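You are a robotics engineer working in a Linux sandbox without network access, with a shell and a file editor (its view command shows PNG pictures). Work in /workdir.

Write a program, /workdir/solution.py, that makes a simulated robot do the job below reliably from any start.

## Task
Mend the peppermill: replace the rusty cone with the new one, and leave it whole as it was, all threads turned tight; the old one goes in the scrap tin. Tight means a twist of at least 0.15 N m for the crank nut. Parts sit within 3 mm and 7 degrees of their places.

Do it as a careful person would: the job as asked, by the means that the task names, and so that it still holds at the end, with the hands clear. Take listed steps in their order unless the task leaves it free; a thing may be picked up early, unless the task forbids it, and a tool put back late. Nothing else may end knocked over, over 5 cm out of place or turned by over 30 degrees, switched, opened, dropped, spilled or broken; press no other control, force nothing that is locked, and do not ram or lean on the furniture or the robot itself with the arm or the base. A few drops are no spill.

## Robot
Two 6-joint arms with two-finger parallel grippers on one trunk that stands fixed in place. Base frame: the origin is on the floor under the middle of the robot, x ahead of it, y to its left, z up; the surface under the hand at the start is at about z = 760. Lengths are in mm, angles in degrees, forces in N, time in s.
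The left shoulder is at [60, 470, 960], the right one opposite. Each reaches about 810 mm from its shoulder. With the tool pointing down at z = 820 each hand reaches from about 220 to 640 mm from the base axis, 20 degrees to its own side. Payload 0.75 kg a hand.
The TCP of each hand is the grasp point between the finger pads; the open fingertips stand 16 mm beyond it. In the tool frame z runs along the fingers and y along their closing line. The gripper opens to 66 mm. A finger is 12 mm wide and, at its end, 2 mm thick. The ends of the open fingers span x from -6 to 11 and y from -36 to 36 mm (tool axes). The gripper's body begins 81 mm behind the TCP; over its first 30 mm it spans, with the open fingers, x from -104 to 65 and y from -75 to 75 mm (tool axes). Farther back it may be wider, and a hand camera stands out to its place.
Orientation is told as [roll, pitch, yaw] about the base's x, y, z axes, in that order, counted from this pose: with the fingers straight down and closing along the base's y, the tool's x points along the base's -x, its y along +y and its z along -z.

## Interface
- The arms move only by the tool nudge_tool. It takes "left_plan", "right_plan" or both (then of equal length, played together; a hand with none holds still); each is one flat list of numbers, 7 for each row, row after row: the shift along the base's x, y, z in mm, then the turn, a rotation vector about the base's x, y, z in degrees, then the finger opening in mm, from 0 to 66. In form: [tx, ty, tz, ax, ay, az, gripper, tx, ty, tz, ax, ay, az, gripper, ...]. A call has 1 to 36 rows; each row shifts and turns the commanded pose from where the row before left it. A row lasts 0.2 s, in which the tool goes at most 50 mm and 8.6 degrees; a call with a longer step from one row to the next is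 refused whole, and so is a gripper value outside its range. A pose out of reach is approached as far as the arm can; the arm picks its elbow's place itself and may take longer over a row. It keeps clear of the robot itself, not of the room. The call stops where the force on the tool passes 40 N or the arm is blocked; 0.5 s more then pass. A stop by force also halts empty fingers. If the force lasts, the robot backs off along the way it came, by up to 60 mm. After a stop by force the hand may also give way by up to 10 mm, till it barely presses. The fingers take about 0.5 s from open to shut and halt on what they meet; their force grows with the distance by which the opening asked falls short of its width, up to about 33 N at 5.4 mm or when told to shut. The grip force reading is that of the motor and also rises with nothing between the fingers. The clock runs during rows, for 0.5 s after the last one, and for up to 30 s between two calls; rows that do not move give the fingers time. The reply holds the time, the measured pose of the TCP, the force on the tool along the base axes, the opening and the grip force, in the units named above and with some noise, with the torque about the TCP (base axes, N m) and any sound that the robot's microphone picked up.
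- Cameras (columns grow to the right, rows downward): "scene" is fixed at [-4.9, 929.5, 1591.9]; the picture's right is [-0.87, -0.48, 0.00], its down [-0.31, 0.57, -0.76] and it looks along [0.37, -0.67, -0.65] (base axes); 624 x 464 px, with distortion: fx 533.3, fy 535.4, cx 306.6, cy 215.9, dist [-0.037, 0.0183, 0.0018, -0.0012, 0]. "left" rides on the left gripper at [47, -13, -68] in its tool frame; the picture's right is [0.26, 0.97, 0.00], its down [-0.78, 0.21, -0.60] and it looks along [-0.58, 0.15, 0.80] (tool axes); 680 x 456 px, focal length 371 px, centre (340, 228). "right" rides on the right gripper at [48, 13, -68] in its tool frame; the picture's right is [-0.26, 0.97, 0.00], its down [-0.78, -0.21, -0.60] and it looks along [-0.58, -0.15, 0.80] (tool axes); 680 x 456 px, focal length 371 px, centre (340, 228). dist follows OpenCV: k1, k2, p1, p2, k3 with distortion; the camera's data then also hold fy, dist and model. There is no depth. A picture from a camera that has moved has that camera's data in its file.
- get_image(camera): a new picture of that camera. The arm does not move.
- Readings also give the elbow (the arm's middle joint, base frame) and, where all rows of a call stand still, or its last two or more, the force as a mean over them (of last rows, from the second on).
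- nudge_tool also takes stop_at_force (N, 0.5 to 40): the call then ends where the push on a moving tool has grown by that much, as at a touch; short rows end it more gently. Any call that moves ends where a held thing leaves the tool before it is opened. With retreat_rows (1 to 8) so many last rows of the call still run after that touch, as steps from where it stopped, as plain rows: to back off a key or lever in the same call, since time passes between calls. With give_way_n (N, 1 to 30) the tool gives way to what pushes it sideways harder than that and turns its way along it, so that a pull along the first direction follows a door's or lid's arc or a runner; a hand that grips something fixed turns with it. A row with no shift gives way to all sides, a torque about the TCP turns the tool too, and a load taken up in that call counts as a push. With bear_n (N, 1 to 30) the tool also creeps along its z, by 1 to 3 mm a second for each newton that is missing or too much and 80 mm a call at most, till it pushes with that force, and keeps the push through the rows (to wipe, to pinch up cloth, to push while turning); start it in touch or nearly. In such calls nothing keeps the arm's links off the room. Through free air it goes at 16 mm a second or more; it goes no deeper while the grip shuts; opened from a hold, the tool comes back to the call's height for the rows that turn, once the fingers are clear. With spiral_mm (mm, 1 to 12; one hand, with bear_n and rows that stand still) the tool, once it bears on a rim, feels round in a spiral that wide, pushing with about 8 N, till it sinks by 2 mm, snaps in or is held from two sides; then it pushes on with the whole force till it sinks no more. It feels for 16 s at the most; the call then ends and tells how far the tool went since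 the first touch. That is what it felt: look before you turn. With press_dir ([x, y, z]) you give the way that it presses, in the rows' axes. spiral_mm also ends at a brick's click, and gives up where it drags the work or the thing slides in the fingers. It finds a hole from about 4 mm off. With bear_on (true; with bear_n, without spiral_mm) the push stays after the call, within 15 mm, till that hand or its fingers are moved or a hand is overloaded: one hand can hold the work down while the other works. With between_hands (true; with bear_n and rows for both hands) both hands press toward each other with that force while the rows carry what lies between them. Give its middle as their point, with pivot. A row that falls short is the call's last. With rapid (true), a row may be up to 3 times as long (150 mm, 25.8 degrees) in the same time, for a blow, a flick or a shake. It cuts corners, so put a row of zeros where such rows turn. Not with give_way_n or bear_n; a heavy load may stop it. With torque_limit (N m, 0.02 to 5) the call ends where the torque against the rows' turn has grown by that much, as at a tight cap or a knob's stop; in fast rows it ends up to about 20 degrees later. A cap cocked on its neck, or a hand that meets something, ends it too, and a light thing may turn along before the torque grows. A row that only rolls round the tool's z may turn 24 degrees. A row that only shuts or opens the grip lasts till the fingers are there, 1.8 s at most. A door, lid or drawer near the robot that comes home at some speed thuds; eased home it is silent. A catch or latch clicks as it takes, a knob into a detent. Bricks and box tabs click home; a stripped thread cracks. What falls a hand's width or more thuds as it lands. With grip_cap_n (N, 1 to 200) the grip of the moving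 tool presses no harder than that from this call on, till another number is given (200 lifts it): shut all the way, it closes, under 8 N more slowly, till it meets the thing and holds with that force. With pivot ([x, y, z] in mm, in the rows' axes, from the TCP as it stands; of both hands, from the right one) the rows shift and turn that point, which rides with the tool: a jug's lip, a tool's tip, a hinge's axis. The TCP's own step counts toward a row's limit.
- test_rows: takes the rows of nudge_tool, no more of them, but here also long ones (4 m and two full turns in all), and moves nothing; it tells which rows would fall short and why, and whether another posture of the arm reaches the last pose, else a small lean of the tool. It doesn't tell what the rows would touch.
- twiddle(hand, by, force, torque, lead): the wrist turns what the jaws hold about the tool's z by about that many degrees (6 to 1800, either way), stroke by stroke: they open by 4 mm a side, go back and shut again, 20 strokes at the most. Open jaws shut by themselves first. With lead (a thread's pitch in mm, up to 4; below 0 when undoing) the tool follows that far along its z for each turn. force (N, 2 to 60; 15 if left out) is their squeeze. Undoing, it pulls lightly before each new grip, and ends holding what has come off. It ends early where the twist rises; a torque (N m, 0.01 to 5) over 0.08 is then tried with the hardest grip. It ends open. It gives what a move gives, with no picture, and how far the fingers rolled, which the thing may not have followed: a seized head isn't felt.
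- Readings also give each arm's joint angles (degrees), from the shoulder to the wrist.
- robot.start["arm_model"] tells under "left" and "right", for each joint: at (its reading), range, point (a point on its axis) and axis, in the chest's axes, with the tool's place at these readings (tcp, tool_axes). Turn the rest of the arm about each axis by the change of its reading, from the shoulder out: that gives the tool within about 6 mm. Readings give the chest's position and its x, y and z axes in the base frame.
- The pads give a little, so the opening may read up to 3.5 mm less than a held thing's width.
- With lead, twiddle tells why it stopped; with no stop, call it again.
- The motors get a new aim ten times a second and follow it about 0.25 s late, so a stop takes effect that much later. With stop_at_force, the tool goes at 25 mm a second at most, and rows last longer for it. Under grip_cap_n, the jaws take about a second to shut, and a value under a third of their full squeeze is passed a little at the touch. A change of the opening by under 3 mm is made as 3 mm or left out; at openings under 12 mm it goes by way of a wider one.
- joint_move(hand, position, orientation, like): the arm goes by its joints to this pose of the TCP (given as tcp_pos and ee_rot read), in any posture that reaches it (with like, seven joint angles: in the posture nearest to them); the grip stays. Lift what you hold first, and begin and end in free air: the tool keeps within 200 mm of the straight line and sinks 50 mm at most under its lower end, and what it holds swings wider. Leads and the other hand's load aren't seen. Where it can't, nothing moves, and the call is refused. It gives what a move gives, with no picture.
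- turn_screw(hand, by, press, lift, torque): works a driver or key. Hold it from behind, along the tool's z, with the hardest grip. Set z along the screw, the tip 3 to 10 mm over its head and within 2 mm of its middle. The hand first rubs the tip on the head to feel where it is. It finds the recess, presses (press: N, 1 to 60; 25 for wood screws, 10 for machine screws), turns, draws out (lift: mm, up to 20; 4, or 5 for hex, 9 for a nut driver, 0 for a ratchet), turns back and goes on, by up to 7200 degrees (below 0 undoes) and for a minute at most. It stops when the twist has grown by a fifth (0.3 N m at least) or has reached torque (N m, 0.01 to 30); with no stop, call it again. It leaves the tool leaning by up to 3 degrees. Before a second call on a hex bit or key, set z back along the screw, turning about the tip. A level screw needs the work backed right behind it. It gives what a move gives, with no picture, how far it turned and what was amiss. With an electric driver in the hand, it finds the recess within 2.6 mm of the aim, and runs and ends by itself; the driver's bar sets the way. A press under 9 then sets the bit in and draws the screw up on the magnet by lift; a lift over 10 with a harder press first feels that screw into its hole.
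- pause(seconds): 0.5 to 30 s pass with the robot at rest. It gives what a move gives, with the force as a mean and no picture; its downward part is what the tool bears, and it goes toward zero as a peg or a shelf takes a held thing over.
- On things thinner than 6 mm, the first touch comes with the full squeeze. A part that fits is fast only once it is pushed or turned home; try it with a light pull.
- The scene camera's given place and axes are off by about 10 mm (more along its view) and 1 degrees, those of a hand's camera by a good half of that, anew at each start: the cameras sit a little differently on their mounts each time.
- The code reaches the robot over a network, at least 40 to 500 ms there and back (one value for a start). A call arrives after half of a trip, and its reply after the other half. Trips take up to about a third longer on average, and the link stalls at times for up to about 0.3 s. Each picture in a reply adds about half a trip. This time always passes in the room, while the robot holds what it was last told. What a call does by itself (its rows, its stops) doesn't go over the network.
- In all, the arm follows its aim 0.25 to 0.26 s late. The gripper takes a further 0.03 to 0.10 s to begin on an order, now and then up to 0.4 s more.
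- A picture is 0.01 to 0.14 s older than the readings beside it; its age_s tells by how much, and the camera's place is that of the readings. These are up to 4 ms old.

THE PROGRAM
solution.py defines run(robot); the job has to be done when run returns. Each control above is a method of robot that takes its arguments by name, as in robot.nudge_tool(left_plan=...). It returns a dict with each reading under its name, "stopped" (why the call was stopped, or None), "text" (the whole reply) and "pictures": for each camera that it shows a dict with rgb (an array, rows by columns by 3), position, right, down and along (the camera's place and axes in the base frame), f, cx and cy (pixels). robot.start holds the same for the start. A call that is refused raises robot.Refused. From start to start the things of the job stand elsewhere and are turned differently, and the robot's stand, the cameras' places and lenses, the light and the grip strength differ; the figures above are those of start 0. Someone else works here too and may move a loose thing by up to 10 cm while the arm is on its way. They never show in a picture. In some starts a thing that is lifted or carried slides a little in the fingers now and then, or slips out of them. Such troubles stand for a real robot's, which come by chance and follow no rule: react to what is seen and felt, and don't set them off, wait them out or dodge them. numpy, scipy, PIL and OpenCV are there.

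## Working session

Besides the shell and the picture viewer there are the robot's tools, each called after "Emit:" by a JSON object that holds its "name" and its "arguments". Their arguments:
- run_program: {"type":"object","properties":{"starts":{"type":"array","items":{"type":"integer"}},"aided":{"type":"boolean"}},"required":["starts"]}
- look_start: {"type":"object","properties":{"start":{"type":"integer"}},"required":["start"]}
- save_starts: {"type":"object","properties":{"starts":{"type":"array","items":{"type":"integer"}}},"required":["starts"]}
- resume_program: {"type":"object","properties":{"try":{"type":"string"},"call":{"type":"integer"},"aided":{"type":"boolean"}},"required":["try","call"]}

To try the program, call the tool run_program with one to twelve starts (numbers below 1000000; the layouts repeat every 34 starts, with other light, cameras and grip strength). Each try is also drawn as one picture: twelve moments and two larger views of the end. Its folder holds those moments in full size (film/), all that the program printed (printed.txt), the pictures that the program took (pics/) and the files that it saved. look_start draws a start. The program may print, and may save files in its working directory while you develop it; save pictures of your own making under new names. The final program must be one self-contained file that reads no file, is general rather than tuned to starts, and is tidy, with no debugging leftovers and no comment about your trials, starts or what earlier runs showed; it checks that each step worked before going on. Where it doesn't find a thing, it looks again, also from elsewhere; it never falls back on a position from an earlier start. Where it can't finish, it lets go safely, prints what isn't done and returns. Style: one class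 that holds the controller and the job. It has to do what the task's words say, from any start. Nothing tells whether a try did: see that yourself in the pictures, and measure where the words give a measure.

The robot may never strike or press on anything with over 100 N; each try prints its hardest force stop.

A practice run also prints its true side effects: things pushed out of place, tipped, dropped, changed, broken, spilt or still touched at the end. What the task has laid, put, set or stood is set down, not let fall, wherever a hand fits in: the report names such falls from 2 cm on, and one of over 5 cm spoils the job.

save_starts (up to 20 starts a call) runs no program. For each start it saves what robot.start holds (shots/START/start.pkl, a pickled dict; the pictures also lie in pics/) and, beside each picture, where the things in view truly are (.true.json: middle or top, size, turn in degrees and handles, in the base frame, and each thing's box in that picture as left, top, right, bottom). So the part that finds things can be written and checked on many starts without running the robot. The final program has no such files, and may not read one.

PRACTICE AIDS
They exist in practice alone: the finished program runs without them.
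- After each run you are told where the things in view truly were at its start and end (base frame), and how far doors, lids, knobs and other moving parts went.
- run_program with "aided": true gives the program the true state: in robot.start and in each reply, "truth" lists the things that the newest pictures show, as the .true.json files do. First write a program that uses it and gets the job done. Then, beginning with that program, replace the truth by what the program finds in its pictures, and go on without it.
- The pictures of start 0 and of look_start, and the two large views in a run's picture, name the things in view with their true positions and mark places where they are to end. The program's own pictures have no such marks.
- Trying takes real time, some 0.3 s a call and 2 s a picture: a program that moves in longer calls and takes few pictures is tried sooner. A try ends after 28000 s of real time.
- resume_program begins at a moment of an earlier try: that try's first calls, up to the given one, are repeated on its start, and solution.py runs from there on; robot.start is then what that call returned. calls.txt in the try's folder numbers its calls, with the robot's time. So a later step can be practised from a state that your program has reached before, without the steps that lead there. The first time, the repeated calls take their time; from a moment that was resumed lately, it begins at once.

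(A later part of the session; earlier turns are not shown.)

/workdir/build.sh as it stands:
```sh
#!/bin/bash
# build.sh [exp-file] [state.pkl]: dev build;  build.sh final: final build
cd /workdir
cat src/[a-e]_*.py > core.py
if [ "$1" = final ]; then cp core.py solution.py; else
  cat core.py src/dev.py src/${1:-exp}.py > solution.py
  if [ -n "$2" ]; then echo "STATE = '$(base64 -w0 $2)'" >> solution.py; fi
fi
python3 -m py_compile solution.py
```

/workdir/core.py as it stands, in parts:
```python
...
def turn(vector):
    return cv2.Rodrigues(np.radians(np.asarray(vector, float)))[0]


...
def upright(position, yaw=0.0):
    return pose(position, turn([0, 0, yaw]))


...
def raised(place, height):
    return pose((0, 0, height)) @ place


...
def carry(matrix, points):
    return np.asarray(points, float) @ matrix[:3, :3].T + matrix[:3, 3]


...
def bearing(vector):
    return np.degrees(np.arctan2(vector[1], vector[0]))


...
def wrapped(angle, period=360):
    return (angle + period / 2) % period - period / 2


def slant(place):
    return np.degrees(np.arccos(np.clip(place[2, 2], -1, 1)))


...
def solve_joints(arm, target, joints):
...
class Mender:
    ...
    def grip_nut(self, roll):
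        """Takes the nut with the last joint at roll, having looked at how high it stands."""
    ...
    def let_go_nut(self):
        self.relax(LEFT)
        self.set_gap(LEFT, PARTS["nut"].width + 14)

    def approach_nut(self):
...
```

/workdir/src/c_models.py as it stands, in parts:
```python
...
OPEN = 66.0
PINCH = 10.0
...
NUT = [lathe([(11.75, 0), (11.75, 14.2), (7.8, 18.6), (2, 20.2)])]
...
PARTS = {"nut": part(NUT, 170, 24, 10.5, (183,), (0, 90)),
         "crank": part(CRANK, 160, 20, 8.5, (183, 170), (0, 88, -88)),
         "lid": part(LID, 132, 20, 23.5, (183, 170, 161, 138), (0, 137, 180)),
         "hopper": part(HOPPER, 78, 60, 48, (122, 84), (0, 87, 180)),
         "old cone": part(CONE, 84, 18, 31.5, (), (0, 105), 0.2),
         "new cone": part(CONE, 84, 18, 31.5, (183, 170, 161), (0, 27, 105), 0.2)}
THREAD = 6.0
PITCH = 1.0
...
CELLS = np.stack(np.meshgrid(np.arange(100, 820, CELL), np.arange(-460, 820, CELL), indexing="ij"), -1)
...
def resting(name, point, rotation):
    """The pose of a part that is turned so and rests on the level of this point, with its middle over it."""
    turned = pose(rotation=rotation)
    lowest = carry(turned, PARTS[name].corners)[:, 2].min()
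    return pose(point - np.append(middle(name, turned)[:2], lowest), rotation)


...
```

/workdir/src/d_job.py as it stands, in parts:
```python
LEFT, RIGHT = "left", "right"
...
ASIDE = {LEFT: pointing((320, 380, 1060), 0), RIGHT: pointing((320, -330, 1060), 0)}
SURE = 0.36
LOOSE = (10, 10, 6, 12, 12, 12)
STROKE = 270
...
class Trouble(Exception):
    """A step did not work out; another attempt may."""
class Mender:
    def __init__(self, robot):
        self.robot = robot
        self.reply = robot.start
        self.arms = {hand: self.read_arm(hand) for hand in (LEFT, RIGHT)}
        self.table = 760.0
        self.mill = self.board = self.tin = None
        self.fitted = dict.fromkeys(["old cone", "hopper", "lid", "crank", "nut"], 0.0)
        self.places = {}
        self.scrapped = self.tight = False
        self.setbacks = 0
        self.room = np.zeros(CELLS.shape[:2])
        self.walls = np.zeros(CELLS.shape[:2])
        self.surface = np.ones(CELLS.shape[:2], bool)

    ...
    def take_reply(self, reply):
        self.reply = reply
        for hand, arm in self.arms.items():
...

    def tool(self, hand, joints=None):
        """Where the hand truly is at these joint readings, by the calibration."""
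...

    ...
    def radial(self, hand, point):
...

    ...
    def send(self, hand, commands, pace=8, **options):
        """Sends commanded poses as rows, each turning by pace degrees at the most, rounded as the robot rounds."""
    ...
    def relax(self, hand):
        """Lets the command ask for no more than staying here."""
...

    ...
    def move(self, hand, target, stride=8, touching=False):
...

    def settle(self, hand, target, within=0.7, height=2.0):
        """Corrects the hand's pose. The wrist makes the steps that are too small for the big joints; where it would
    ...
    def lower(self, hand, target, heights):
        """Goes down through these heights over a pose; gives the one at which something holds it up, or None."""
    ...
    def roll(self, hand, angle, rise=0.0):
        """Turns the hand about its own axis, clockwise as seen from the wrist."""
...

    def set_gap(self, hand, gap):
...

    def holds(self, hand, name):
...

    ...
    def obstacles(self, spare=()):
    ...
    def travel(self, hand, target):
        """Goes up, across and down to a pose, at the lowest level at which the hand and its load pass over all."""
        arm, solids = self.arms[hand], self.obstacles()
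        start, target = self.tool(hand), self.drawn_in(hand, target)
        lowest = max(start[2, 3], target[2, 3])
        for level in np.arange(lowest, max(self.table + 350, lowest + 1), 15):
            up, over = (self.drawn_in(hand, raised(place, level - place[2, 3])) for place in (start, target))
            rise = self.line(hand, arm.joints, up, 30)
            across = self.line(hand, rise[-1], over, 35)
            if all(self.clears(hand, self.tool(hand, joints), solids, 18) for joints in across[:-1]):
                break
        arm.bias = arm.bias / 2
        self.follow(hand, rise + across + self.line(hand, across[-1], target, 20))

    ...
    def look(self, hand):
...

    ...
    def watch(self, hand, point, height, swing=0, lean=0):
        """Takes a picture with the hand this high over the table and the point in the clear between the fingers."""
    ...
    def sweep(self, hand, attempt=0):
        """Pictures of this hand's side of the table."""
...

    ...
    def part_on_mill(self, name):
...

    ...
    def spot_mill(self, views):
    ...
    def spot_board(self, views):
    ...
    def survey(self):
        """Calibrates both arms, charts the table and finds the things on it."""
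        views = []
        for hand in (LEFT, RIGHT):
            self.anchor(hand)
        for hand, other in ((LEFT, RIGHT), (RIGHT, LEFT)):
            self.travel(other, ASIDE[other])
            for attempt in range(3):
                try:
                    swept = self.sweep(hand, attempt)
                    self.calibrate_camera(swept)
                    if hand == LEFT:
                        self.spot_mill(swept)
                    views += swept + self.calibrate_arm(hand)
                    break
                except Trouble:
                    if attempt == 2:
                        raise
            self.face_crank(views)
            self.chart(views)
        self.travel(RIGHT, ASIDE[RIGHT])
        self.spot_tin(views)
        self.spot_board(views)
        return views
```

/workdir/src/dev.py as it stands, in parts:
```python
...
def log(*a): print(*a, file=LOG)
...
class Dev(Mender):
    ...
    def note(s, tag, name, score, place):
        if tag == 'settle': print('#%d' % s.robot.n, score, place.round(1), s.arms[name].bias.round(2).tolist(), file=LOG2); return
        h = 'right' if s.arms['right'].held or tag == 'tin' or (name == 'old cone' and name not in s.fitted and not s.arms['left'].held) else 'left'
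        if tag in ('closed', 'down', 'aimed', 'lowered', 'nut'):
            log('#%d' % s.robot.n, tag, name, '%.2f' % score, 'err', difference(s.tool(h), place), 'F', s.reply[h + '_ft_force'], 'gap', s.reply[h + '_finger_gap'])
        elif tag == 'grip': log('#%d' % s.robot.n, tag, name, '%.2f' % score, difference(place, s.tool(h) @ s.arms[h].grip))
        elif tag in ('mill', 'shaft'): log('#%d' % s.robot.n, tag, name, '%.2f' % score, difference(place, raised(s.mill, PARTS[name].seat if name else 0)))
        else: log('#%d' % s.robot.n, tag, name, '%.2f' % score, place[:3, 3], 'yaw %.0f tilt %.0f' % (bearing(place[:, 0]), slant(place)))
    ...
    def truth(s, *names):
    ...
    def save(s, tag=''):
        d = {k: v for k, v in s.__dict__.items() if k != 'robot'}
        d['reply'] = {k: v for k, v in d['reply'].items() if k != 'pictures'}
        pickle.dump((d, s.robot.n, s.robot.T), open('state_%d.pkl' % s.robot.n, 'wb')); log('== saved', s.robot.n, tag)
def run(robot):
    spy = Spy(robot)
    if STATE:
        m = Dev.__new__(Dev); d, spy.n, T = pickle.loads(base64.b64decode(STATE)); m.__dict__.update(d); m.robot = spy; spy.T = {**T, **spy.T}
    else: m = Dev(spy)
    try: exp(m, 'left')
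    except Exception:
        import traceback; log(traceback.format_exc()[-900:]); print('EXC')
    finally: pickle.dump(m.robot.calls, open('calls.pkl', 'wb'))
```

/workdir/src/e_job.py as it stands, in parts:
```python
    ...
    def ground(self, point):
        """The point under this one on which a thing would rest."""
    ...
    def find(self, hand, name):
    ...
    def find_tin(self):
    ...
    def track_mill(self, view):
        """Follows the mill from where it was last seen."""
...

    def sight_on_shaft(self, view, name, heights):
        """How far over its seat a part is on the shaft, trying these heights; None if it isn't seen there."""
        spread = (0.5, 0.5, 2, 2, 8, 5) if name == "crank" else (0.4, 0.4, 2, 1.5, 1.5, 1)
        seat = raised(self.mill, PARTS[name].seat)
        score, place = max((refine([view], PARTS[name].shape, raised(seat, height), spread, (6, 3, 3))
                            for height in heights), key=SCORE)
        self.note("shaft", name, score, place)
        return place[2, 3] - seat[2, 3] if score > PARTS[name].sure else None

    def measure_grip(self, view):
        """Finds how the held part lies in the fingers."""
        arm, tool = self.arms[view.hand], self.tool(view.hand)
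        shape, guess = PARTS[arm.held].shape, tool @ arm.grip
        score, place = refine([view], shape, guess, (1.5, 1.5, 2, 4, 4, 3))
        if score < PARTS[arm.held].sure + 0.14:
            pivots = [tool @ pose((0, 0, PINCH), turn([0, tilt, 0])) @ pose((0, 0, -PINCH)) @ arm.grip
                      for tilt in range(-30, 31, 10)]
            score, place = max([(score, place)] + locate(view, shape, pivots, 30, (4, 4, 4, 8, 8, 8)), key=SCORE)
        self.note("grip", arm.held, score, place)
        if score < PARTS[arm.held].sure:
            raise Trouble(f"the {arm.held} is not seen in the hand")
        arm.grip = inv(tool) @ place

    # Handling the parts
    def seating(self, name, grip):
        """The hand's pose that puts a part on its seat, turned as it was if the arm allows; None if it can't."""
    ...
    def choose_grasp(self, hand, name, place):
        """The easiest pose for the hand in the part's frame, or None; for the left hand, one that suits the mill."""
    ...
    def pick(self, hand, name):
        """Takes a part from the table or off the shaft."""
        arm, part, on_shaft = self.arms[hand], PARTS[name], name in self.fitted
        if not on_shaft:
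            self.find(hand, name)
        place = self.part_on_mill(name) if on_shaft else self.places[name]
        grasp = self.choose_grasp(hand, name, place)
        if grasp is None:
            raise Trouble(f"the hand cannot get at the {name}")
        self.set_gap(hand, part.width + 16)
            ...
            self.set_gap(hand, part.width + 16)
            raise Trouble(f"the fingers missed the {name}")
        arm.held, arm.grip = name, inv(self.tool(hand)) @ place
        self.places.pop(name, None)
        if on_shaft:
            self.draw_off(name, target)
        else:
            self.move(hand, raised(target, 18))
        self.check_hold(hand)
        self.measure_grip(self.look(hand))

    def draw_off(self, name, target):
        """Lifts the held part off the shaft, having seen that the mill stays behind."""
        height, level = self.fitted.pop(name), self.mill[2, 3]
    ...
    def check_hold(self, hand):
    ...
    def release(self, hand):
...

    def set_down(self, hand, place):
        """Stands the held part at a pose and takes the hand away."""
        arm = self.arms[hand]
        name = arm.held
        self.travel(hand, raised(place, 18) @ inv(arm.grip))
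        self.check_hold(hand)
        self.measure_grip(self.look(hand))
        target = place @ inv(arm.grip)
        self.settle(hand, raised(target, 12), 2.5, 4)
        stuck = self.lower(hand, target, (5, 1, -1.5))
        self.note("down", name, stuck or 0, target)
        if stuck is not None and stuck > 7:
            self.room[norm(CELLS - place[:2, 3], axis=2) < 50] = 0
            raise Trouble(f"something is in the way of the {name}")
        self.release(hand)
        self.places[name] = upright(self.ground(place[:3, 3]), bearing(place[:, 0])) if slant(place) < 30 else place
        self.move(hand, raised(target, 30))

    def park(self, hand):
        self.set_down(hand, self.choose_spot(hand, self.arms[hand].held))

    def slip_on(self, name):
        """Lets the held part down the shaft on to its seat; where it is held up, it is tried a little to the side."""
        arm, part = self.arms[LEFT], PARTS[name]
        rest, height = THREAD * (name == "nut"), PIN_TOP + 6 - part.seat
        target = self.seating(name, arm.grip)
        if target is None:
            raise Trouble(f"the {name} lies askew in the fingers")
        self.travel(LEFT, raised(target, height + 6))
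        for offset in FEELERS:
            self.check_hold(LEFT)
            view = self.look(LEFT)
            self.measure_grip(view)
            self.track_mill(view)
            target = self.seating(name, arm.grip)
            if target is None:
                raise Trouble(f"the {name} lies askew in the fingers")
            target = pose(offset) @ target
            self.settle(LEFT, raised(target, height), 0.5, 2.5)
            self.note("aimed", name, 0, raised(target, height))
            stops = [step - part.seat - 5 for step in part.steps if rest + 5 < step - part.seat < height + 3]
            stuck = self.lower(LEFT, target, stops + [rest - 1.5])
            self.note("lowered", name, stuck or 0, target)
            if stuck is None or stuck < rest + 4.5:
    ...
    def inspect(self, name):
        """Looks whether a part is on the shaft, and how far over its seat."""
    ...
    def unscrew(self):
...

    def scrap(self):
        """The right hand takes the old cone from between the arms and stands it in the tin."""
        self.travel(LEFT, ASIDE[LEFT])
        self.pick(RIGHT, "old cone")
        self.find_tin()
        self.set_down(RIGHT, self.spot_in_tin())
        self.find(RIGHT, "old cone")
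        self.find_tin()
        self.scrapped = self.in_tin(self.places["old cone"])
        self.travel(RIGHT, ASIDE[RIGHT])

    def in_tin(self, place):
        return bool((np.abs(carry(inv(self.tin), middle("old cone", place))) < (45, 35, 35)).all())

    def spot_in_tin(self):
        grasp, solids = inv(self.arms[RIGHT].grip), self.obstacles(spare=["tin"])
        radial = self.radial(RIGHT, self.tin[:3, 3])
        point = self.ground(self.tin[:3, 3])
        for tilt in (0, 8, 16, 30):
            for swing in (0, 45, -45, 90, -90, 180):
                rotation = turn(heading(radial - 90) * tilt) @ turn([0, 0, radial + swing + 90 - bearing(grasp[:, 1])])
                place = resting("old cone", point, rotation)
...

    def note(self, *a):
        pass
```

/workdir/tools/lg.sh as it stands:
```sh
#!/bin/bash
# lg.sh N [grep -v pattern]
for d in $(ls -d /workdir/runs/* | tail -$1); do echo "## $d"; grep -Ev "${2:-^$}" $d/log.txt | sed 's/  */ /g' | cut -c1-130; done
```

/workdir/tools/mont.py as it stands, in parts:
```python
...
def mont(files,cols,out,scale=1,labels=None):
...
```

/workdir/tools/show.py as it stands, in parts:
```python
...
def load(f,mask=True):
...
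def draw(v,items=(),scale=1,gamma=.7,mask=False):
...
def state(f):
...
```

Emit:
{"name": "resume_program", "arguments": {"try": "023_start7", "call": 336, "aided": true}}

```text
start 7: the program ran to its end; ended at 898 s after 133 calls; force stops 0; side effects: none; picture: runs/026_start7/film.png
truly, at the start (base frame, mm): peppermill middle [393.0, 119.0, 851.0], turned -63.0 degrees; new cone middle [361.0, 359.0, 789.0], turned 61.0 degrees; brass hopper middle [398.0, 122.0, 868.0], turned -63.0 degrees; hopper lid middle [398.0, 122.0, 906.0], turned -63.0 degrees; mill crank middle [413.0, 92.0, 938.0], turned -63.0 degrees; crank nut middle [398.0, 122.0, 940.0], turned -63.0 degrees; scrap top [427.0, -130.0, 764.0], turned -70.0 degrees; scrap tin middle [427.0, -130.0, 772.0], turned -70.0 degrees; spares board middle [390.0, 378.0, 771.0], turned -68.0 degrees; peppermill leaflet middle [669.0, 170.0, 893.0], turned -89.0 degrees
truly, at the end (base frame, mm): peppermill middle [394.0, 114.0, 851.0], turned -58.0 degrees; hopper lid middle [399.0, 118.0, 906.0], turned -59.0 degrees; mill crank middle [418.0, 87.0, 934.0], turned -58.0 degrees; rusty cone middle [430.0, -127.0, 783.0], turned -110.0 degrees; scrap top [427.0, -130.0, 764.0], turned -70.0 degrees; spares board middle [390.0, 378.0, 771.0], turned -68.0 degrees; peppermill leaflet middle [669.0, 170.0, 893.0], turned -89.0 degrees; scrap tin middle [427.0, -130.0, 772.0], turned -70.0 degrees
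truly, parts that move: nutcracker lever turns from 0 (shut) to 100 (open) degrees: 100 at the start, 100 to 100 on the way, 100 at the end; coffee mill crank turns from 0 (shut) to 360 (open) degrees: 0 at the start, 0 to 0 on the way, 0 at the end
EXC
```

```bash
cd /workdir; tools/lg.sh 1 "~~~"; cut -d']' -f1 $(ls -d runs/* | tail -1)/settle.txt | head -50
```

```text
## /workdir/runs/026_start7
#341 examine new cone 0.40 [363.2 355.8 771.3] yaw 4 tilt 1
#344 hover new cone 0.42 [362. 356.2 773. ] yaw 4 tilt 1
#350 closed new cone 0.00 err [-1.6 0.9 -1.8 0. 0.5 -0. ] F [1.0, -1.0, -0.7] gap 17.1
#352 grip new cone 0.41 [ 0.3 0.1 -0.1 -0.3 -0.4 2.9]
== saved 352 new cone picked
#354 grip new cone 0.39 [ 0.1 -0.3 -0.1 -0.3 -0.1 0.1]
#354 mill 0.64 [-0.4 0.1 0.8 -0. 0. -0.2]
#357 aimed new cone 0.00 err [-0.2 0. -0.6 -0.2 -0. 0.2] F [4.5, -3.1, 1.3] gap 17.1
#362 lowered new cone 1.52 err [-0.2 0.8 1.4 0.1 0. -0.1] F [-8.2, 9.2, 6.3] gap 17.1
#367 shaft new cone 0.34 [-0.1 -0. 2.7 -1.4 -1.4 0.1]
#367 mill 0.44 [ 1. -1.4 -1.1 -0.2 -0.2 -0.2]
#367 shaft new cone 0.34 [-0.1 0. 2.4 -1.3 -1.2 0.1]
inspect 2.447007320456123
== saved 367 new cone on
 truth new cone [400 117 863] y-14 t0; brass hopper [518 359 790] y-25 t0; hopper lid [275 311 774] y41 t0; mill crank [505 214 77
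#372 examine hopper 0.65 [519.9 355. 760.1] yaw -26 tilt 0
#375 hover hopper 0.76 [519.4 354.9 760.3] yaw -26 tilt 0
#381 closed hopper 0.00 err [-0.2 0.2 -0.6 -0.2 0.1 -0.1] F [-0.7, -0.2, 0.2] gap 58.4
#383 grip hopper 0.64 [-0.5 0. -0.4 -0.1 0. 0.6]
== saved 383 hopper picked
#385 grip hopper 0.58 [ 0. -0. 0. -0. -0. 0.7]
#385 mill 0.46 [-0.5 0.8 0.6 -0. -0. -0.5]
#388 aimed hopper 0.00 err [ 0.2 -0.2 -1. 0.1 0.1 0.1] F [-0.1, 0.1, -2.3] gap 58.4
#391 lowered hopper 0.00 err [-0. 0.2 0.1 -0.1 -0. 0.2] F [-4.5, 5.0, 2.0] gap 58.4
#396 shaft hopper 0.65 [ 0.1 0.3 0.6 -0. 0.3 0. ]
#396 mill 0.49 [ 1.3 -1.7 -0.8 -0.5 -0.2 0.2]
#396 shaft hopper 0.63 [-0.1 0.3 1. -0.1 0. 0. ]
inspect 0.0
== saved 396 hopper on
 truth new cone [400 117 863] y-14 t0; brass hopper [399 118 868] y-60 t0; hopper lid [275 311 774] y41 t0; mill crank [505 214 77
#401 examine lid 0.64 [277.3 306.9 761.1] yaw 41 tilt 0
#404 hover lid 0.70 [277. 307.2 761.1] yaw 40 tilt 0
#409 closed lid 0.00 err [-1.1 0.4 -1.3 0.3 0.6 0.1] F [-2.9, 0.6, 2.7] gap 18.5
#411 grip lid 0.61 [-0.6 -0.2 -0.4 -0.2 -0.2 -0.1]
== saved 411 lid picked
#413 grip lid 0.68 [-0. 0.1 0.1 0.1 0.1 -0.3]
#413 mill 0.64 [-0.2 -0.1 0.5 -0.1 -0.1 -0. ]
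#416 aimed lid 0.00 err [-0.1 0.3 -2.2 0.1 0.1 -0.2] F [0.0, 0.1, -1.2] gap 18.5
#421 lowered lid 0.00 err [-0.1 0.2 0.7 0. 0.1 -0.1] F [-4.4, 5.6, 2.8] gap 18.5
#426 shaft lid 0.57 [-0.2 0.4 1.1 -0.3 -0.3 -0. ]
#426 mill 0.46 [ 0.5 -0.6 0.1 -0.4 -0.3 -0.4]
#426 shaft lid 0.57 [-0.1 0. 1.3 -0.1 -0.1 0. ]
inspect 0.0
== saved 426 lid on
 truth new cone [400 117 863] y-14 t0; brass hopper [400 118 868] y-60 t0; hopper lid [399 117 906] y-59 t0; mill crank [505 214 7
#431 examine crank 0.57 [496.2 241.9 760.3] yaw -74 tilt 0
#434 hover crank 0.57 [496.5 241.9 759.9] yaw -74 tilt 0
#442 closed crank 0.00 err [-0.4 0. -1.5 0.4 -0.1 -0.1] F [-3.4, 2.4, -0.1] gap 19.2
#444 grip crank 0.44 [-0.3 -0.7 -1. -0.4 -0.2 -0.7]
== saved 444 crank picked
#446 grip crank 0.58 [ 0.1 -0.1 -0.1 -0.2 -0.2 0. ]
#446 mill 0.66 [-0.2 -0.1 0.8 -0.1 0. 0.6]
#453 aimed crank 0.00 err [ 0.7 0.3 0.6 0.2 -0.2 -0.1] F [1.3, 0.5, -2.1] gap 19.2
#456 lowered crank 0.00 err [ 0.1 -0.6 -0.5 -0.3 -0.3 -0.1] F [-1.4, 1.5, 1.1] gap 19.2
#461 shaft crank 0.53 [ 0.2 -0.2 1.1 7.2 4.1 0.1]
#461 mill 0.60 [-0. -0.2 0.2 -0.1 -0. 0.1]
#461 shaft crank 0.51 [ 0.1 -0.2 1.2 7.4 4.2 0. ]
inspect 0.0
== saved 461 crank on
 truth new cone [400 117 863] y-14 t0; brass hopper [400 118 868] y-60 t0; hopper lid [399 118 906] y-59 t0; mill crank [418 87 93
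#466 examine nut 0.70 [340.2 227.6 760.2] yaw -7 tilt 0
#469 hover nut 0.00 [340.3 227.5 760.2] yaw -7 tilt 0
Traceback (most recent call last):
 File "solution.py", line 1420, in run
 try: exp(m, 'left')
 File "solution.py", line 1426, in exp
 m.pick(L, n); m.save(n + ' picked'); m.slip_on(n); log('inspect', m.inspect(n)); m.save(n + ' on')
 File "solution.py", line 1174, in pick
 raise Trouble(f"the {name} is not where it was")
<run_path>.Trouble: the nut is not where it was

#345 0 [ 0.2 -0.8  1.  -0.1 -0.3 -0. 
#347 0 [ 0.4 -0.8  1.3 -0.2 -0.4 -0.1
#348 1 [ 0.8 -0.2  1.2  0.1 -0.5 -0.1
#354 0 [-0.9  0.4 -5.   0.2  0.2 -0.3
#355 1 [ 0.6 -0.1  0.6  0.1 -0.1 -0.2
#356 2 [ 0.6 -0.6  0.6 -0.  -0.2 -0.2
#357 3 [ 0.2 -0.   0.6  0.2  0.  -0.2
#376 0 [ 1.1 -0.8  1.2  0.1 -0.1  0.2
#378 0 [-0.9 -0.6 -0.2  0.   0.1 -0.3
#379 1 [ 0.2  0.   0.5  0.2 -0.1  0. 
#385 0 [  2.4   3.5 -11.4   0.4   0.6  -0.9
#386 1 [ 0.9 -0.4  3.2  0.2  0.1 -0.1
#387 2 [ 0.2 -0.8  1.1 -0.3 -0.1 -0.1
#388 3 [-0.2  0.2  1.  -0.1 -0.1 -0.1
#405 0 [ 1.  -0.9  1.9 -0.1 -0.1 -0.1
#407 0 [ 0.4 -0.2  0.9 -0.4 -0.3 -0. 
#413 0 [-2.2  1.1 -4.8 -0.   0.1  0.2
#414 1 [ 0.4  0.7  1.5  0.2 -0.2  0.2
#415 2 [ 0.9 -0.5  2.4 -0.2 -0.4  0.2
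#416 3 [ 0.1 -0.3  2.2 -0.1 -0.1  0.2
#435 0 [ 1.1  1.1  0.8  0.  -0.  -0.2
#436 1 [ 0.8 -0.5  1.8 -0.3  0.2  0.1
#438 0 [ 0.6  0.5  1.9 -0.2 -0.1 -0. 
#439 1 [ 0.2 -0.5  1.7 -0.5  0.2  0.2
#440 2 [ 0.1 -0.2  1.6 -0.4  0.2  0.1
#446 0 [-1.1  1.  -6.6  0.2  0.3  0.7
#447 1 [ 0.9 -0.3  0.5 -0.1 -0.   0.1
#448 2 [ 1.  -1.8  0.6 -0.4 -0.1  0.1
#449 3 [ 1.1 -0.4  1.3 -0.1 -0.1  0.1
#450 4 [ 1.7 -1.5  2.9 -0.3 -0.2  0.1
#451 5 [ 1.3 -1.2  1.7 -0.2 -0.1  0.1
#452 6 [-1.   0.7 -0.4  0.   0.2  0.1
#453 7 [-0.7 -0.3 -0.6 -0.2  0.2  0.1
```

```bash
cd /workdir; python3 - <<'EOF'
import pickle,sys
sys.path.insert(0,'tools')
from show import *
ims=[]
for f in ('v466','v469'):
    v=load(f'runs/026_start7/{f}.png');ims.append(draw(v,[(NUT,v.d['places']['nut'])],mask=True))
    print(v.d['truth'].get('crank nut',{}).get('centre'))
mont(ims,2,'v/a.png')
EOF
```

```text
[339.0, 232.0, 770.0]
[296.0, 153.0, 770.0]
```

View /workdir/v/a.png

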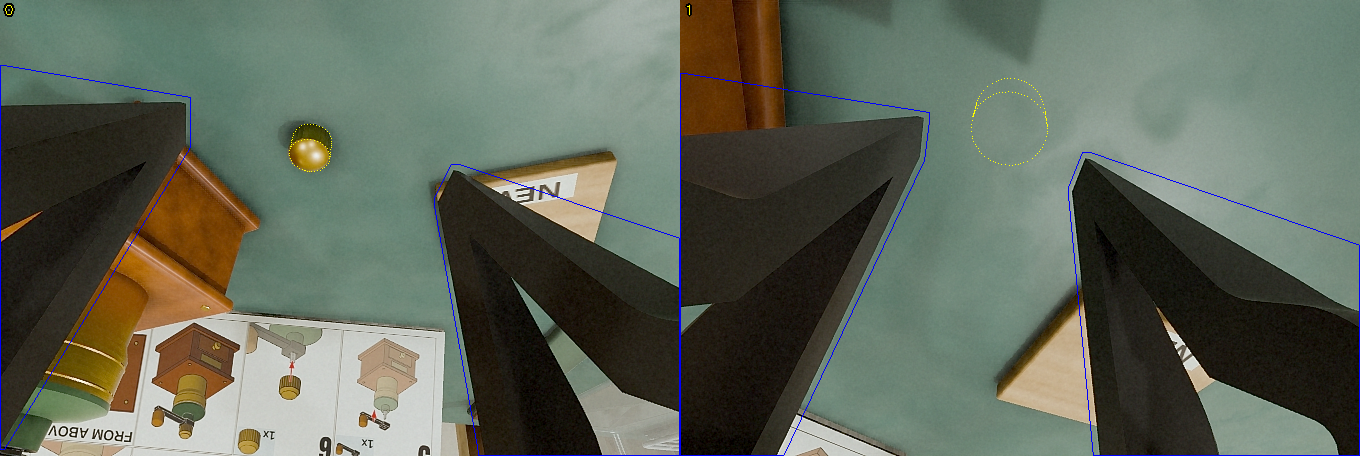

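```bash
cd /workdir; python3 - <<'EOF'
p='src/e_job.py';s=open(p).read()
def sub(a,b,new):
    global s
    i=s.index(a);j=s.index(b,i);s=s[:i]+new+s[j:]
s=s.replace('''        if score < PARTS[arm.held].sure:
            raise Trouble(f"the {arm.held} is not seen in the hand")
        arm.grip = inv(tool) @ place
''','''        if score > PARTS[arm.held].sure:
            arm.grip = inv(tool) @ place
        return score > PARTS[arm.held].sure
''').replace('"""Finds how the held part lies in the fingers."""','"""Finds how the held part lies in the fingers; tells whether it was seen there."""')
sub("    def set_down(self","    def park(self",'''    def set_down(self, hand, place):
        """Stands the held part at a pose and takes the hand away; one that isn't seen in the hand is felt down."""
        arm = self.arms[hand]
        name = arm.held
        self.travel(hand, raised(place, 25) @ inv(arm.grip))
        self.check_hold(hand)
        target, seen = place @ inv(arm.grip), self.measure_grip(self.look(hand))
        if seen and slant(inv(place) @ target @ arm.grip) < 15:
            target = place @ inv(arm.grip)
        else:
            place = resting(name, self.ground(place[:3, 3]), (target @ arm.grip)[:3, :3])
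            target = place @ inv(arm.grip)
        self.settle(hand, raised(target, 18), 2.5, 4)
        stuck = self.lower(hand, target, (5, -1) if seen else range(12, -13, -4))
        self.note("down", name, stuck or 0, target)
        if seen and stuck is not None and stuck > 7:
            self.room[norm(CELLS - place[:2, 3], axis=2) < 50] = 0
            raise Trouble(f"something is in the way of the {name}")
        self.release(hand)
        self.places[name] = upright(self.ground(place[:3, 3]), bearing(place[:, 0])) if slant(place) < 30 else place
        self.move(hand, raised(target, 30))

''')
s=s.replace('''            self.measure_grip(view)
            self.track_mill(view)
            target = self.seating(name, arm.grip)
            if target is None:''','''            target = self.measure_grip(view) or None
            self.track_mill(view)
            target = target and self.seating(name, arm.grip)
            if target is None:''')
s=s.replace('''    def sight_on_shaft(self''','''    def find_mill(self):
        for attempt in range(3):
            try:
                return self.track_mill(self.watch(LEFT, carry(self.mill, (0, 0, 95)), 260))
            except Trouble:
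                yaw = bearing(self.mill[:, 0])
                self.spot_mill(self.sweep(LEFT, attempt))
                self.mill = upright(self.mill[:3, 3], yaw + wrapped(bearing(self.mill[:, 0]) - yaw, 90))
        raise Trouble("the mill was not found")

    def sight_on_shaft(self''')
sub("    def scrap(self):","    def in_tin(self",'''    def scrap(self):
        """The right hand stands the old cone in the tin; the left hand first brings it within that hand's reach."""
        name = "old cone"
        if name not in self.places or self.choose_grasp(RIGHT, name, self.places[name]) is None:
            self.find(self.finder(), name)
            if self.choose_grasp(RIGHT, name, self.places[name]) is None:
                self.pick(LEFT, name)
                return self.park(LEFT)
        self.pick(RIGHT, name)
        self.find_tin()
        self.set_down(RIGHT, self.spot_in_tin())
        self.find(RIGHT, name)
        self.find_tin()
        self.scrapped = self.in_tin(self.places[name])

    def finder(self):
        """The hand that looks for the old cone: the nearer one, or each in turn when it is lost."""
        place = self.places.get("old cone")
        return (LEFT, RIGHT)[self.setbacks % 2 if place is None else int(place[1, 3] < 0)]

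''')
s=s.replace('''    def note(self, *a):''','''    def take_apart(self):
        top = max(self.fitted, key=["old cone", *STACK].index)
        if top == "nut" and self.fitted["nut"] < THREAD:
            self.unscrew()
        else:
            self.pick(LEFT, top)
            self.park(LEFT)

    def put_on(self, name):
        """Fits a part; one that doesn't stand upright is first stood up, to be taken anew."""
        place = self.pick(LEFT, name)
        if slant(place) > 8:
            return self.park(LEFT)
        self.slip_on(name)
        if self.inspect(name) is None:
            self.places[name] = self.part_on_mill(name)
            raise Trouble(f"the {name} is not on the shaft")

    def next_step(self):
        """What has to be done next, or None."""
        if "old cone" in self.fitted:
            if "new cone" not in self.places:
                return lambda: self.find(LEFT, "new cone")
            if slant(self.places["new cone"]) > 8:
                return lambda: self.put_on("new cone")
            return self.take_apart
        if not self.scrapped:
            return self.scrap
        for name in STACK:
            if self.fitted.get(name, np.inf) > (THREAD + 3 if name == "nut" else 0):
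                return lambda: self.put_on(name)
        return None if self.tight else self.screw

    def recover(self):
        """Empties the hands and looks at the mill again; a part that has slipped out may have fallen on the shaft."""
        lost = None
        for hand, arm in self.arms.items():
            if arm.held and not self.holds(hand, arm.held):
                lost, arm.held = arm.held, None
                self.places[lost] = upright(self.ground(self.tool(hand)[:3, 3]))
            if arm.held:
                self.park(hand)
            elif arm.gap == 0:
                self.relax(hand)
                self.set_gap(hand, self.reply[hand + "_finger_gap"] + 16)
        self.travel(LEFT, raised(self.tool(LEFT), 50))
        self.set_gap(LEFT, OPEN)
        if lost and self.inspect(lost) is not None:
            del self.places[lost]
        self.find_mill()

    def mend(self):
        step = self.survey
        while step and self.setbacks < 14:
            try:
                step()
                step = self.next_step()
            except Trouble as trouble:
                self.note("trouble", str(trouble), 0, None)
                self.setbacks += 1
                step = self.recover if self.ready else self.survey

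    def note(self, *a):''')
s=s.replace('''        self.check_hold(hand)
        self.measure_grip(self.look(hand))

    def draw_off''','''        self.check_hold(hand)
        self.measure_grip(self.look(hand))
        return place

    def draw_off''').replace('"""Takes a part from the table or off the shaft."""','"""Takes a part from the table or off the shaft, and gives the pose at which it was."""')
open(p,'w').write(s)
p='src/d_job.py';s=open(p).read()
s=s.replace('SURE = 0.36\n','STACK = ["new cone", "hopper", "lid", "crank", "nut"]\nSURE = 0.36\n')
s=s.replace("self.scrapped = self.tight = False","self.ready = self.scrapped = self.tight = False")
s=s.replace('''        self.spot_board(views)
        return views''','''        self.spot_board(views)
        self.ready = True
''')
s=s.replace('''        arm, solids = self.arms[hand], self.obstacles()
        start, target''','''        other = LEFT if hand == RIGHT else RIGHT
        if self.busy == other:
            self.travel(other, ASIDE[other])
        self.busy = hand
        arm, solids = self.arms[hand], self.obstacles()
        start, target''').replace('''at which the hand and its load pass over all."""''','''at which the hand and its load pass over all.

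        The other hand first makes way."""''')
s=s.replace("        self.setbacks = 0\n","        self.setbacks = 0\n        self.busy = RIGHT\n")
s=s.replace('''        for hand, other in ((LEFT, RIGHT), (RIGHT, LEFT)):
            self.travel(other, ASIDE[other])
''','''        for hand in (LEFT, RIGHT):
''').replace('''        self.travel(RIGHT, ASIDE[RIGHT])
        self.spot_tin''','''        self.spot_tin''')
open(p,'w').write(s)
p='src/dev.py';s=open(p).read()
s=s.replace("""        h = 'right' if s.arms['right'].held or tag == 'tin' or (name == 'old cone' and name not in s.fitted and not s.arms['left'].held) else 'left'""","""        if tag == 'trouble': log('#%d' % s.robot.n, 'TROUBLE', name); s.save(); return
        h = s.busy""")
s=s.replace("m.robot = spy;","m.robot = spy; m.__dict__.setdefault('busy', 'left'); m.__dict__.setdefault('ready', True);")
s=s.replace("def run(robot):","""    def next_step(s):
        s.save(str(s.fitted)); return super().next_step()
def run(robot):""")
open(p,'w').write(s)
EOF
cat > src/exp2.py <<'EOF'
def exp(m, L):
    m.survey = lambda: None
    def screw(): m.tight = True
    m.screw = screw
    m.mend(); m.truth('crank nut', 'mill crank')
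EOF
./build.sh exp2 runs/026_start7/state_461.pkl
```

```text
(no output)
```

Emit:
{"name": "resume_program", "arguments": {"try": "026_start7", "call": 461, "aided": true}}

```text
start 7: the program ran to its end; ended at 877 s after 0 calls; force stops 3, the hardest at 49 N; side effects: none; picture: runs/027_start7/film.png
truly, at the start (base frame, mm): peppermill middle [393.0, 119.0, 851.0], turned -63.0 degrees; new cone middle [361.0, 359.0, 789.0], turned 61.0 degrees; brass hopper middle [398.0, 122.0, 868.0], turned -63.0 degrees; hopper lid middle [398.0, 122.0, 906.0], turned -63.0 degrees; mill crank middle [413.0, 92.0, 938.0], turned -63.0 degrees; crank nut middle [398.0, 122.0, 940.0], turned -63.0 degrees; scrap top [427.0, -130.0, 764.0], turned -70.0 degrees; scrap tin middle [427.0, -130.0, 772.0], turned -70.0 degrees; spares board middle [390.0, 378.0, 771.0], turned -68.0 degrees; peppermill leaflet middle [669.0, 170.0, 893.0], turned -89.0 degrees
truly, at the end (base frame, mm): peppermill middle [394.0, 114.0, 851.0], turned -58.0 degrees; new cone middle [400.0, 117.0, 863.0], turned -14.0 degrees; brass hopper middle [399.0, 118.0, 868.0], turned -60.0 degrees; hopper lid middle [271.0, 311.0, 774.0], turned 43.0 degrees; mill crank middle [505.0, 214.0, 777.0], turned -74.0 degrees; rusty cone middle [430.0, -127.0, 783.0], turned -110.0 degrees; scrap top [427.0, -130.0, 764.0], turned -70.0 degrees; spares board middle [391.0, 378.0, 771.0], turned -68.0 degrees; scrap tin middle [427.0, -130.0, 772.0], turned -70.0 degrees
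truly, parts that move: nutcracker lever turns from 0 (shut) to 100 (open) degrees: 100 at the start, 100 to 100 on the way, 100 at the end
EXC
```

```bash
cd /workdir; tools/lg.sh 1 "~~~"
```

```text
## /workdir/runs/027_start7
Traceback (most recent call last):
 File "solution.py", line 1516, in run
 try: exp(m, 'left')
 File "solution.py", line 1524, in exp
 m.mend(); m.truth('crank nut', 'mill crank')
 File "solution.py", line 1455, in mend
 step = self.next_step()
 File "solution.py", line 1510, in next_step
 s.save(str(s.fitted)); return super().next_step()
 File "solution.py", line 1508, in save
 pickle.dump((d, s.robot.n, s.robot.T), open('state_%d.pkl' % s.robot.n, 'wb')); log('== saved', s.robot.n, tag)
AttributeError: Can't get local object 'exp.<locals>.<lambda>'
```

```bash
cd /workdir; sed -i "s/if k != 'robot'}/if k != 'robot' and not callable(v)}/" src/dev.py
cat > src/exp_id.py <<'EOF'
def exp(m, L):
    np.set_printoptions(precision=2)
    A = m.arms[L]
    def lag(): return (solve_joints(A, A.command, A.joints) - A.joints)[5]
    m.approach_nut(); hard = 0
    for k in range(12):
        m.grip_nut(-STROKE / 2); m.truth('crank nut', 'mill crank', 'brass hopper')
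        n = 3 if m.fitted['nut'] > 1.6 else 18; out = []
        for i in range(n):
            m.roll(L, STROKE / n, -PITCH * STROKE / n / 360); m.send(L, [A.command])
            out.append((lag(), m.reply['left_moment'][2], m.reply['left_ft_force'][2]))
            hard += abs(m.reply['left_moment'][2]) > 0.27
            if hard > 2: break
        log(*np.array(out).T, sep='\n')
        m.let_go_nut(); m.fitted['nut'] = max(m.fitted['nut'] - .75, 0)
        if hard > 2: break
    m.grip_nut(0); m.truth('crank nut', 'mill crank', 'brass hopper'); m.save()
EOF
./build.sh exp_id runs/023_start3/state_175.pkl
```

```text
(no output)
```

Emit:
{"name": "resume_program", "arguments": {"try": "023_start3", "call": 175, "aided": true}}

```text
start 3: the program ran to its end; ended at 367 s after 19 calls; force stops 0; side effects: sm nut is still touched; picture: runs/028_start3/film.png
truly, at the start (base frame, mm): peppermill middle [359.0, 61.0, 851.0], turned -65.0 degrees; new cone middle [350.0, 351.0, 789.0], turned -43.0 degrees; brass hopper middle [365.0, 64.0, 868.0], turned -65.0 degrees; hopper lid middle [365.0, 64.0, 906.0], turned -65.0 degrees; mill crank middle [379.0, 34.0, 938.0], turned -65.0 degrees; crank nut middle [365.0, 64.0, 940.0], turned -65.0 degrees; scrap top [416.0, -183.0, 764.0], turned -79.0 degrees; scrap tin middle [416.0, -183.0, 772.0], turned -79.0 degrees; spares board middle [400.0, 316.0, 771.0], turned -84.0 degrees
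truly, at the end (base frame, mm): peppermill middle [352.0, 75.0, 852.0], turned -59.0 degrees; new cone middle [350.0, 351.0, 789.0], turned -43.0 degrees; brass hopper middle [357.0, 78.0, 868.0], turned -59.0 degrees; hopper lid middle [357.0, 78.0, 906.0], turned -59.0 degrees; mill crank middle [375.0, 47.0, 933.0], turned -59.0 degrees; crank nut middle [357.0, 77.0, 946.0], turned -169.0 degrees; scrap top [416.0, -183.0, 764.0], turned -79.0 degrees; spares board middle [400.0, 316.0, 771.0], turned -84.0 degrees; peppermill leaflet middle [656.0, 98.0, 893.0], turned -94.0 degrees; scrap tin middle [416.0, -183.0, 772.0], turned -79.0 degrees
EXC
```

```bash
cd /workdir; tools/lg.sh 1 "~~~"
```

```text
## /workdir/runs/028_start3
#178 mill 0.71 [-0.78 -0.88 0.38 -0.08 0.26 -0.02]
#184 mill 0.62 [ 0.59 -0.21 -0.46 -0.41 0.07 0.11]
#184 shaft nut 0.50 [ 0.09 -0.03 5.06 -0.1 0.16 -0.06]
#188 nut 5.06 err [-0.35 0.06 -0.89 0.38 -0.3 0.2 ] F [-2.0, 2.0, -0.3] gap 21.3
 truth crank nut [357 78 947] y100 t0; mill crank [375 47 933] y-59 t11; brass hopper [357 78 868] y-59 t0;
Traceback (most recent call last):
 File "solution.py", line 1516, in run
 try: exp(m, 'left')
 File "solution.py", line 1533, in exp
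 log(*np.array(out).T, sep='\n')
TypeError: log() got an unexpected keyword argument 'sep'
```

```bash
cd /workdir; sed -i "s/log(\*np.array(out).T, sep='.n')/[log(x) for x in np.array(out).T]/" src/exp_id.py; ./build.sh exp_id runs/023_start3/state_175.pkl
```

```text
(no output)
```

Emit:
{"name": "resume_program", "arguments": {"try": "023_start3", "call": 175, "aided": true}}

```text
start 3: the program ran to its end; ended at 661 s after 255 calls; force stops 0; side effects: sm nut is still touched; picture: runs/029_start3/film.png
truly, at the start (base frame, mm): peppermill middle [359.0, 61.0, 851.0], turned -65.0 degrees; new cone middle [350.0, 351.0, 789.0], turned -43.0 degrees; brass hopper middle [365.0, 64.0, 868.0], turned -65.0 degrees; hopper lid middle [365.0, 64.0, 906.0], turned -65.0 degrees; mill crank middle [379.0, 34.0, 938.0], turned -65.0 degrees; crank nut middle [365.0, 64.0, 940.0], turned -65.0 degrees; scrap top [416.0, -183.0, 764.0], turned -79.0 degrees; scrap tin middle [416.0, -183.0, 772.0], turned -79.0 degrees; spares board middle [400.0, 316.0, 771.0], turned -84.0 degrees
truly, at the end (base frame, mm): peppermill middle [346.0, 94.0, 851.0], turned -95.0 degrees; new cone middle [350.0, 351.0, 789.0], turned -43.0 degrees; brass hopper middle [352.0, 94.0, 868.0], turned -95.0 degrees; hopper lid middle [352.0, 94.0, 906.0], turned -95.0 degrees; mill crank middle [346.0, 61.0, 938.0], turned -100.0 degrees; crank nut middle [352.0, 93.0, 940.0], turned 29.0 degrees; scrap top [416.0, -183.0, 764.0], turned -79.0 degrees; spares board middle [400.0, 316.0, 771.0], turned -84.0 degrees; peppermill leaflet middle [656.0, 98.0, 893.0], turned -94.0 degrees; scrap tin middle [416.0, -183.0, 772.0], turned -79.0 degrees
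```

```bash
cd /workdir; tools/lg.sh 1 "~~~"
```

```text
## /workdir/runs/029_start3
#178 mill 0.71 [-0.77 -0.9 0.39 -0.08 0.25 -0.03]
#183 mill 0.62 [ 0.51 -0.27 -0.25 -0.41 0.03 0.07]
#183 shaft nut 0.53 [ 0.09 0.01 4.94 -0.05 -0.08 -0.02]
#187 nut 4.94 err [-0.09 0.81 0.48 0.16 0.08 0.02] F [-2.3, 2.0, -0.8] gap 21.3
 truth crank nut [357 78 947] y100 t0; mill crank [375 47 933] y-59 t11; brass hopper [357 78 868] y-59 t0;
[-0.1 -0.3 -0.37]
[0.14 0.14 0.12]
[ 0. -0.3 -0.6]
#198 mill 0.52 [-2.03 2.76 -0.64 -0.1 0.13 -2.22]
#198 shaft nut 0.49 [ 0.02 -0.07 4.73 0.24 0.48 0.06]
#204 nut 4.73 err [-0.42 0.34 -0.85 0.14 -0.02 0.04] F [-1.0, 4.5, -0.8] gap 21.3
 truth crank nut [355 81 946] y-169 t0; mill crank [372 50 934] y-62 t11; brass hopper [355 82 868] y-62 t0;
[-0.33 -0.5 -0.49]
[0.15 0.11 0.08]
[-0.6 0.2 0.3]
#215 mill 0.56 [-1.23 1.86 -0.17 0.01 0.06 -0.95]
#215 shaft nut 0.52 [ 0.1 -0.05 4.16 -0.05 -0.22 0.07]
#218 nut 4.16 err [-0.06 0.71 -0.19 0.23 -0.03 -0.1 ] F [-0.7, 1.1, 0.0] gap 21.3
 truth crank nut [354 82 945] y-78 t0; mill crank [370 51 933] y-63 t11; brass hopper [354 83 868] y-63 t0;
[-0.67 -0.42 -0.19]
[0.11 0.15 0.11]
[-0.2 -0.1 -0.1]
#229 mill 0.55 [-1.84 2.57 -0.02 -0. -0.01 -2.26]
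#229 shaft nut 0.51 [ 0.27 -0.07 3.45 0.45 0.47 -0.08]
#239 nut 3.45 err [ 0.72 -0.29 0.95 0.13 -0.42 -0.21] F [2.9, -2.6, 0.0] gap 21.4
 truth crank nut [353 85 944] y12 t0; mill crank [368 53 933] y-65 t11; brass hopper [353 85 868] y-65 t0;
[-0.31 -0.5 -0.75]
[0.14 0.13 0.14]
[0. 0.2 0. ]
#250 mill 0.60 [ 0.31 2.18 0.36 -0.32 -0.08 -0.65]
#250 shaft nut 0.50 [ 0.27 -0.03 2.22 0.34 0.51 0.03]
#254 nut 2.22 err [ 0.31 -0.22 -0.59 -0.11 -0.56 -0.17] F [3.9, -3.4, 0.6] gap 21.3
 truth crank nut [353 88 944] y102 t0; mill crank [368 56 934] y-66 t9; brass hopper [353 89 868] y-66 t0;
[-0.52 -0.23 -0.49]
[0.09 0.13 0.15]
[ 0.5 -0.4 2.4]
#265 mill 0.62 [-0.6 1.29 -0.03 -0.23 -0.09 0.34]
#265 shaft nut 0.49 [0.22 0. 1.53 0.19 0.09 0.06]
#273 nut 1.53 err [ 0.71 0.61 0.03 -0.23 -0.22 0.05] F [1.0, -2.6, 0.3] gap 21.3
 truth crank nut [352 90 943] y-167 t0; mill crank [367 58 935] y-66 t7; brass hopper [352 91 868] y-65 t0;
[-0.44 -0.65 -0.23 -0.14 -0.23 -0.31 -0.49 -0.5 -0.39 -0.3 -0.56 -0.45 -0.32 -0.48 -0.61 -0.45 -0.21 -0.7 ]
[0.09 0.12 0.06 0.09 0.08 0.1 0.11 0.11 0.12 0.1 0.16 0.11 0.14 0.16 0.14 0.11 0.15 0.08]
[-0.5 0.2 1.7 0.9 0.2 -0.9 0.4 0.4 1.1 -0.7 0.5 0.1 -0.2 -0.3 0.6 1.9 0.3 1.4]
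#314 mill 0.61 [ 0.52 1.28 -0.13 -0.32 -0.11 0.93]
#314 shaft nut 0.49 [ 0.26 -0.09 0.71 0.19 0.41 0.06]
#320 nut 0.71 err [ 0.65 -1.19 -0.38 0.06 -0.73 0.28] F [-1.6, 2.3, 0.0] gap 21.3
 truth crank nut [353 92 942] y-77 t0; mill crank [367 60 936] y-66 t5; brass hopper [353 93 868] y-64 t0;
[-0.52 -0.22 -0.12 -0.51 -0.15 -0.34 -0.34 -0.36 -0.53 -0.33 -0.46 -0.59 -0.42 -0.4 -0.54 -0.34 -0.64 -0.62]
[0.13 0.13 0.11 0.11 0.1 0.13 0.13 0.11 0.16 0.13 0.11 0.11 0.11 0.09 0.11 0.08 0.13 0.12]
[ 0.5 -0.5 0.4 0. 0. -0.9 0.1 -0.6 0. -0.1 -0.3 0.1 0.9 0.3 -0.3 0.4 0.1 0.2]
#361 mill 0.60 [ 0.52 -0.45 0.06 -0.18 -0.02 -0.04]
#361 shaft nut 0.48 [ 0.07 0.02 -0.08 0.22 0.26 -0.04]
#366 nut -0.08 err [ 0.03 -0.45 0.77 0.11 -0.11 0.02] F [-3.7, 5.4, 0.1] gap 21.3
 truth crank nut [353 92 941] y13 t0; mill crank [365 61 937] y-68 t2; brass hopper [352 93 868] y-64 t0;
[-0.1 -0.25 -0.19 -0.33 -0.39 -0.51 -0.31 -0.3 -0.66 -0.47 -0.05 -0.38 -0.56 -0.37 -0.04 -0.14 -0.21 -0.19]
[0.07 0.12 0.1 0.08 0.14 0.11 0.1 0.11 0.14 0.16 0.11 0.12 0.13 0.13 0.1 0.11 0.1 0.11]
[ 0.6 1. 0.3 0.9 -0.5 -0.6 -0.1 0.3 0.2 -0.2 -0.1 1.7 -0.3 0.6 1.5 1.3 0.8 4.2]
#407 mill 0.59 [-0.43 0.07 0. -0.24 -0.05 -0.62]
#407 shaft nut 0.49 [ 0.17 -0.14 -0.59 0.48 0.2 -0.07]
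#412 nut -0.59 err [ 0.23 0.27 1.4 0.23 -0.45 -0.08] F [-0.7, 0.8, 0.4] gap 21.4
 truth crank nut [352 93 941] y103 t0; mill crank [364 61 938] y-70 t0; brass hopper [352 93 868] y-65 t0;
[-0.54 -0.52 -0.56 -0.55 -0.63]
[0.17 0.27 0.34 0.36 0.29]
[-0.3 0.7 0.2 0.3 0.1]
#426 mill 0.39 [-1.3 -0.14 0.35 0.01 -0.04 -0.11]
#426 shaft nut 0.54 [ 0.05 -0.48 0.03 0.49 -0.05 -0.02]
#430 nut 0.03 err [0.23 0.46 0.31 0.09 0.08 0.03] F [-2.4, 0.4, -0.6] gap 22.8
 truth crank nut [352 93 940] y29 t0; mill crank [346 61 938] y-100 t0; brass hopper [352 94 868] y-95 t0;
== saved 430 
```

```bash
cd /workdir
cat > /tmp/a.py <<'EOF'
import sys; sys.path.insert(0,'/workdir/tools')
from replay import *
for d,s,stf in (('runs/029_start3',3,'runs/023_start3/state_175.pkl'),('runs/023_start3',3,'runs/023_start3/state_175.pkl'),('runs/023_start7',7,'runs/023_start7/state_171.pkl')):
    m=state(stf);A=m.arms['left'];C=pickle.load(open(d+'/calls.pkl','rb'));rad=turn([0,0,-m.radial('left',m.mill[:3,3])]);rows=[];shut=False;print(d)
    for n,k,a,r in C:
        if n>175 and '023' in d: break
        if k=='get_image':
            if n<50 or not glob.glob(f'{d}/v{n:03d}.pkl'):continue
            v=pickle.load(open(f'{d}/v{n:03d}.pkl','rb'));mill=v['mill'][:3,3]
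            if rows and len(rows[-1])==4 and k=='get_image': rows[-1].append(n)
            continue
        m.take_reply(r);p=carry(m.tool('left'),(0,0,PINCH));g=a.get('left_plan',[0]*7)[6]
        if g==0 and not shut and n>50: rows.append([n,prev,p,p]);shut=True
        elif g==0 and shut: rows[-1][3]=p
        else: shut=False
        prev=p
    V={int(f[-7:-4]):pickle.load(open(f,'rb'))['mill'][:3,3] for f in glob.glob(d+'/v*.pkl')};N=sorted(V)
    for r in rows:
        if len(r)<5:continue
        m0=V[r[4]];later=[x for x in N if x>r[4]]
        if later: print(r[0],*[(rad@(x-m0))[:2].round(1) for x in r[1:4]],'z',(r[2][2]-r[1][2]).round(1),(r[3][2]-r[2][2]).round(1),'mill moved',(rad@(V[later[0]]-m0))[:2].round(1))
EOF
python3 /tmp/a.py
```

```text
runs/029_start3
187 [-1.1  0.2] [-0.7  0.4] [-2.1 -1.5] z 0.3 -0.4 mill moved [-3.4  0.5]
204 [-0.6 -0.7] [-0.5 -0.1] [-1.5 -1.3] z -0.2 -0.5 mill moved [-2.1  0.3]
218 [-1.4 -0.1] [-0.6  0.4] [-2.1 -1.8] z -0.0 -0.1 mill moved [-3.2  0.1]
239 [0.9 0.6] [0.7 0.5] [-0.6  0.2] z -0.4 -0.6 mill moved [-2.4  1.9]
254 [0.5 0.1] [0.4 0.2] [-1.7 -0.4] z 0.0 -0.3 mill moved [-2.1  0.5]
273 [-0.1  0.9] [-0.   0.9] [-1.5 -0. ] z -0.0 -0.6 mill moved [-1.6  1.5]
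320 [2.2 0.6] [ 1.4 -0.1] [ 1.1 -0.3] z -0.1 -0.8 mill moved [0.2 0.4]
366 [ 0.3 -0.4] [ 0.4 -0.2] [-0.1 -1. ] z 0.1 -0.5 mill moved [-1.  0.]
runs/023_start3Traceback (most recent call last):
  File "/tmp/a.py", line 17, in <module>
    V={int(f[-7:-4]):pickle.load(open(f,'rb'))['mill'][:3,3] for f in glob.glob(d+'/v*.pkl')};N=sorted(V)
                     ~~~~~~~~~~~~~~~~~~~~~~~~~~~~~~~~~^^^^^^
TypeError: 'NoneType' object is not subscriptable
```

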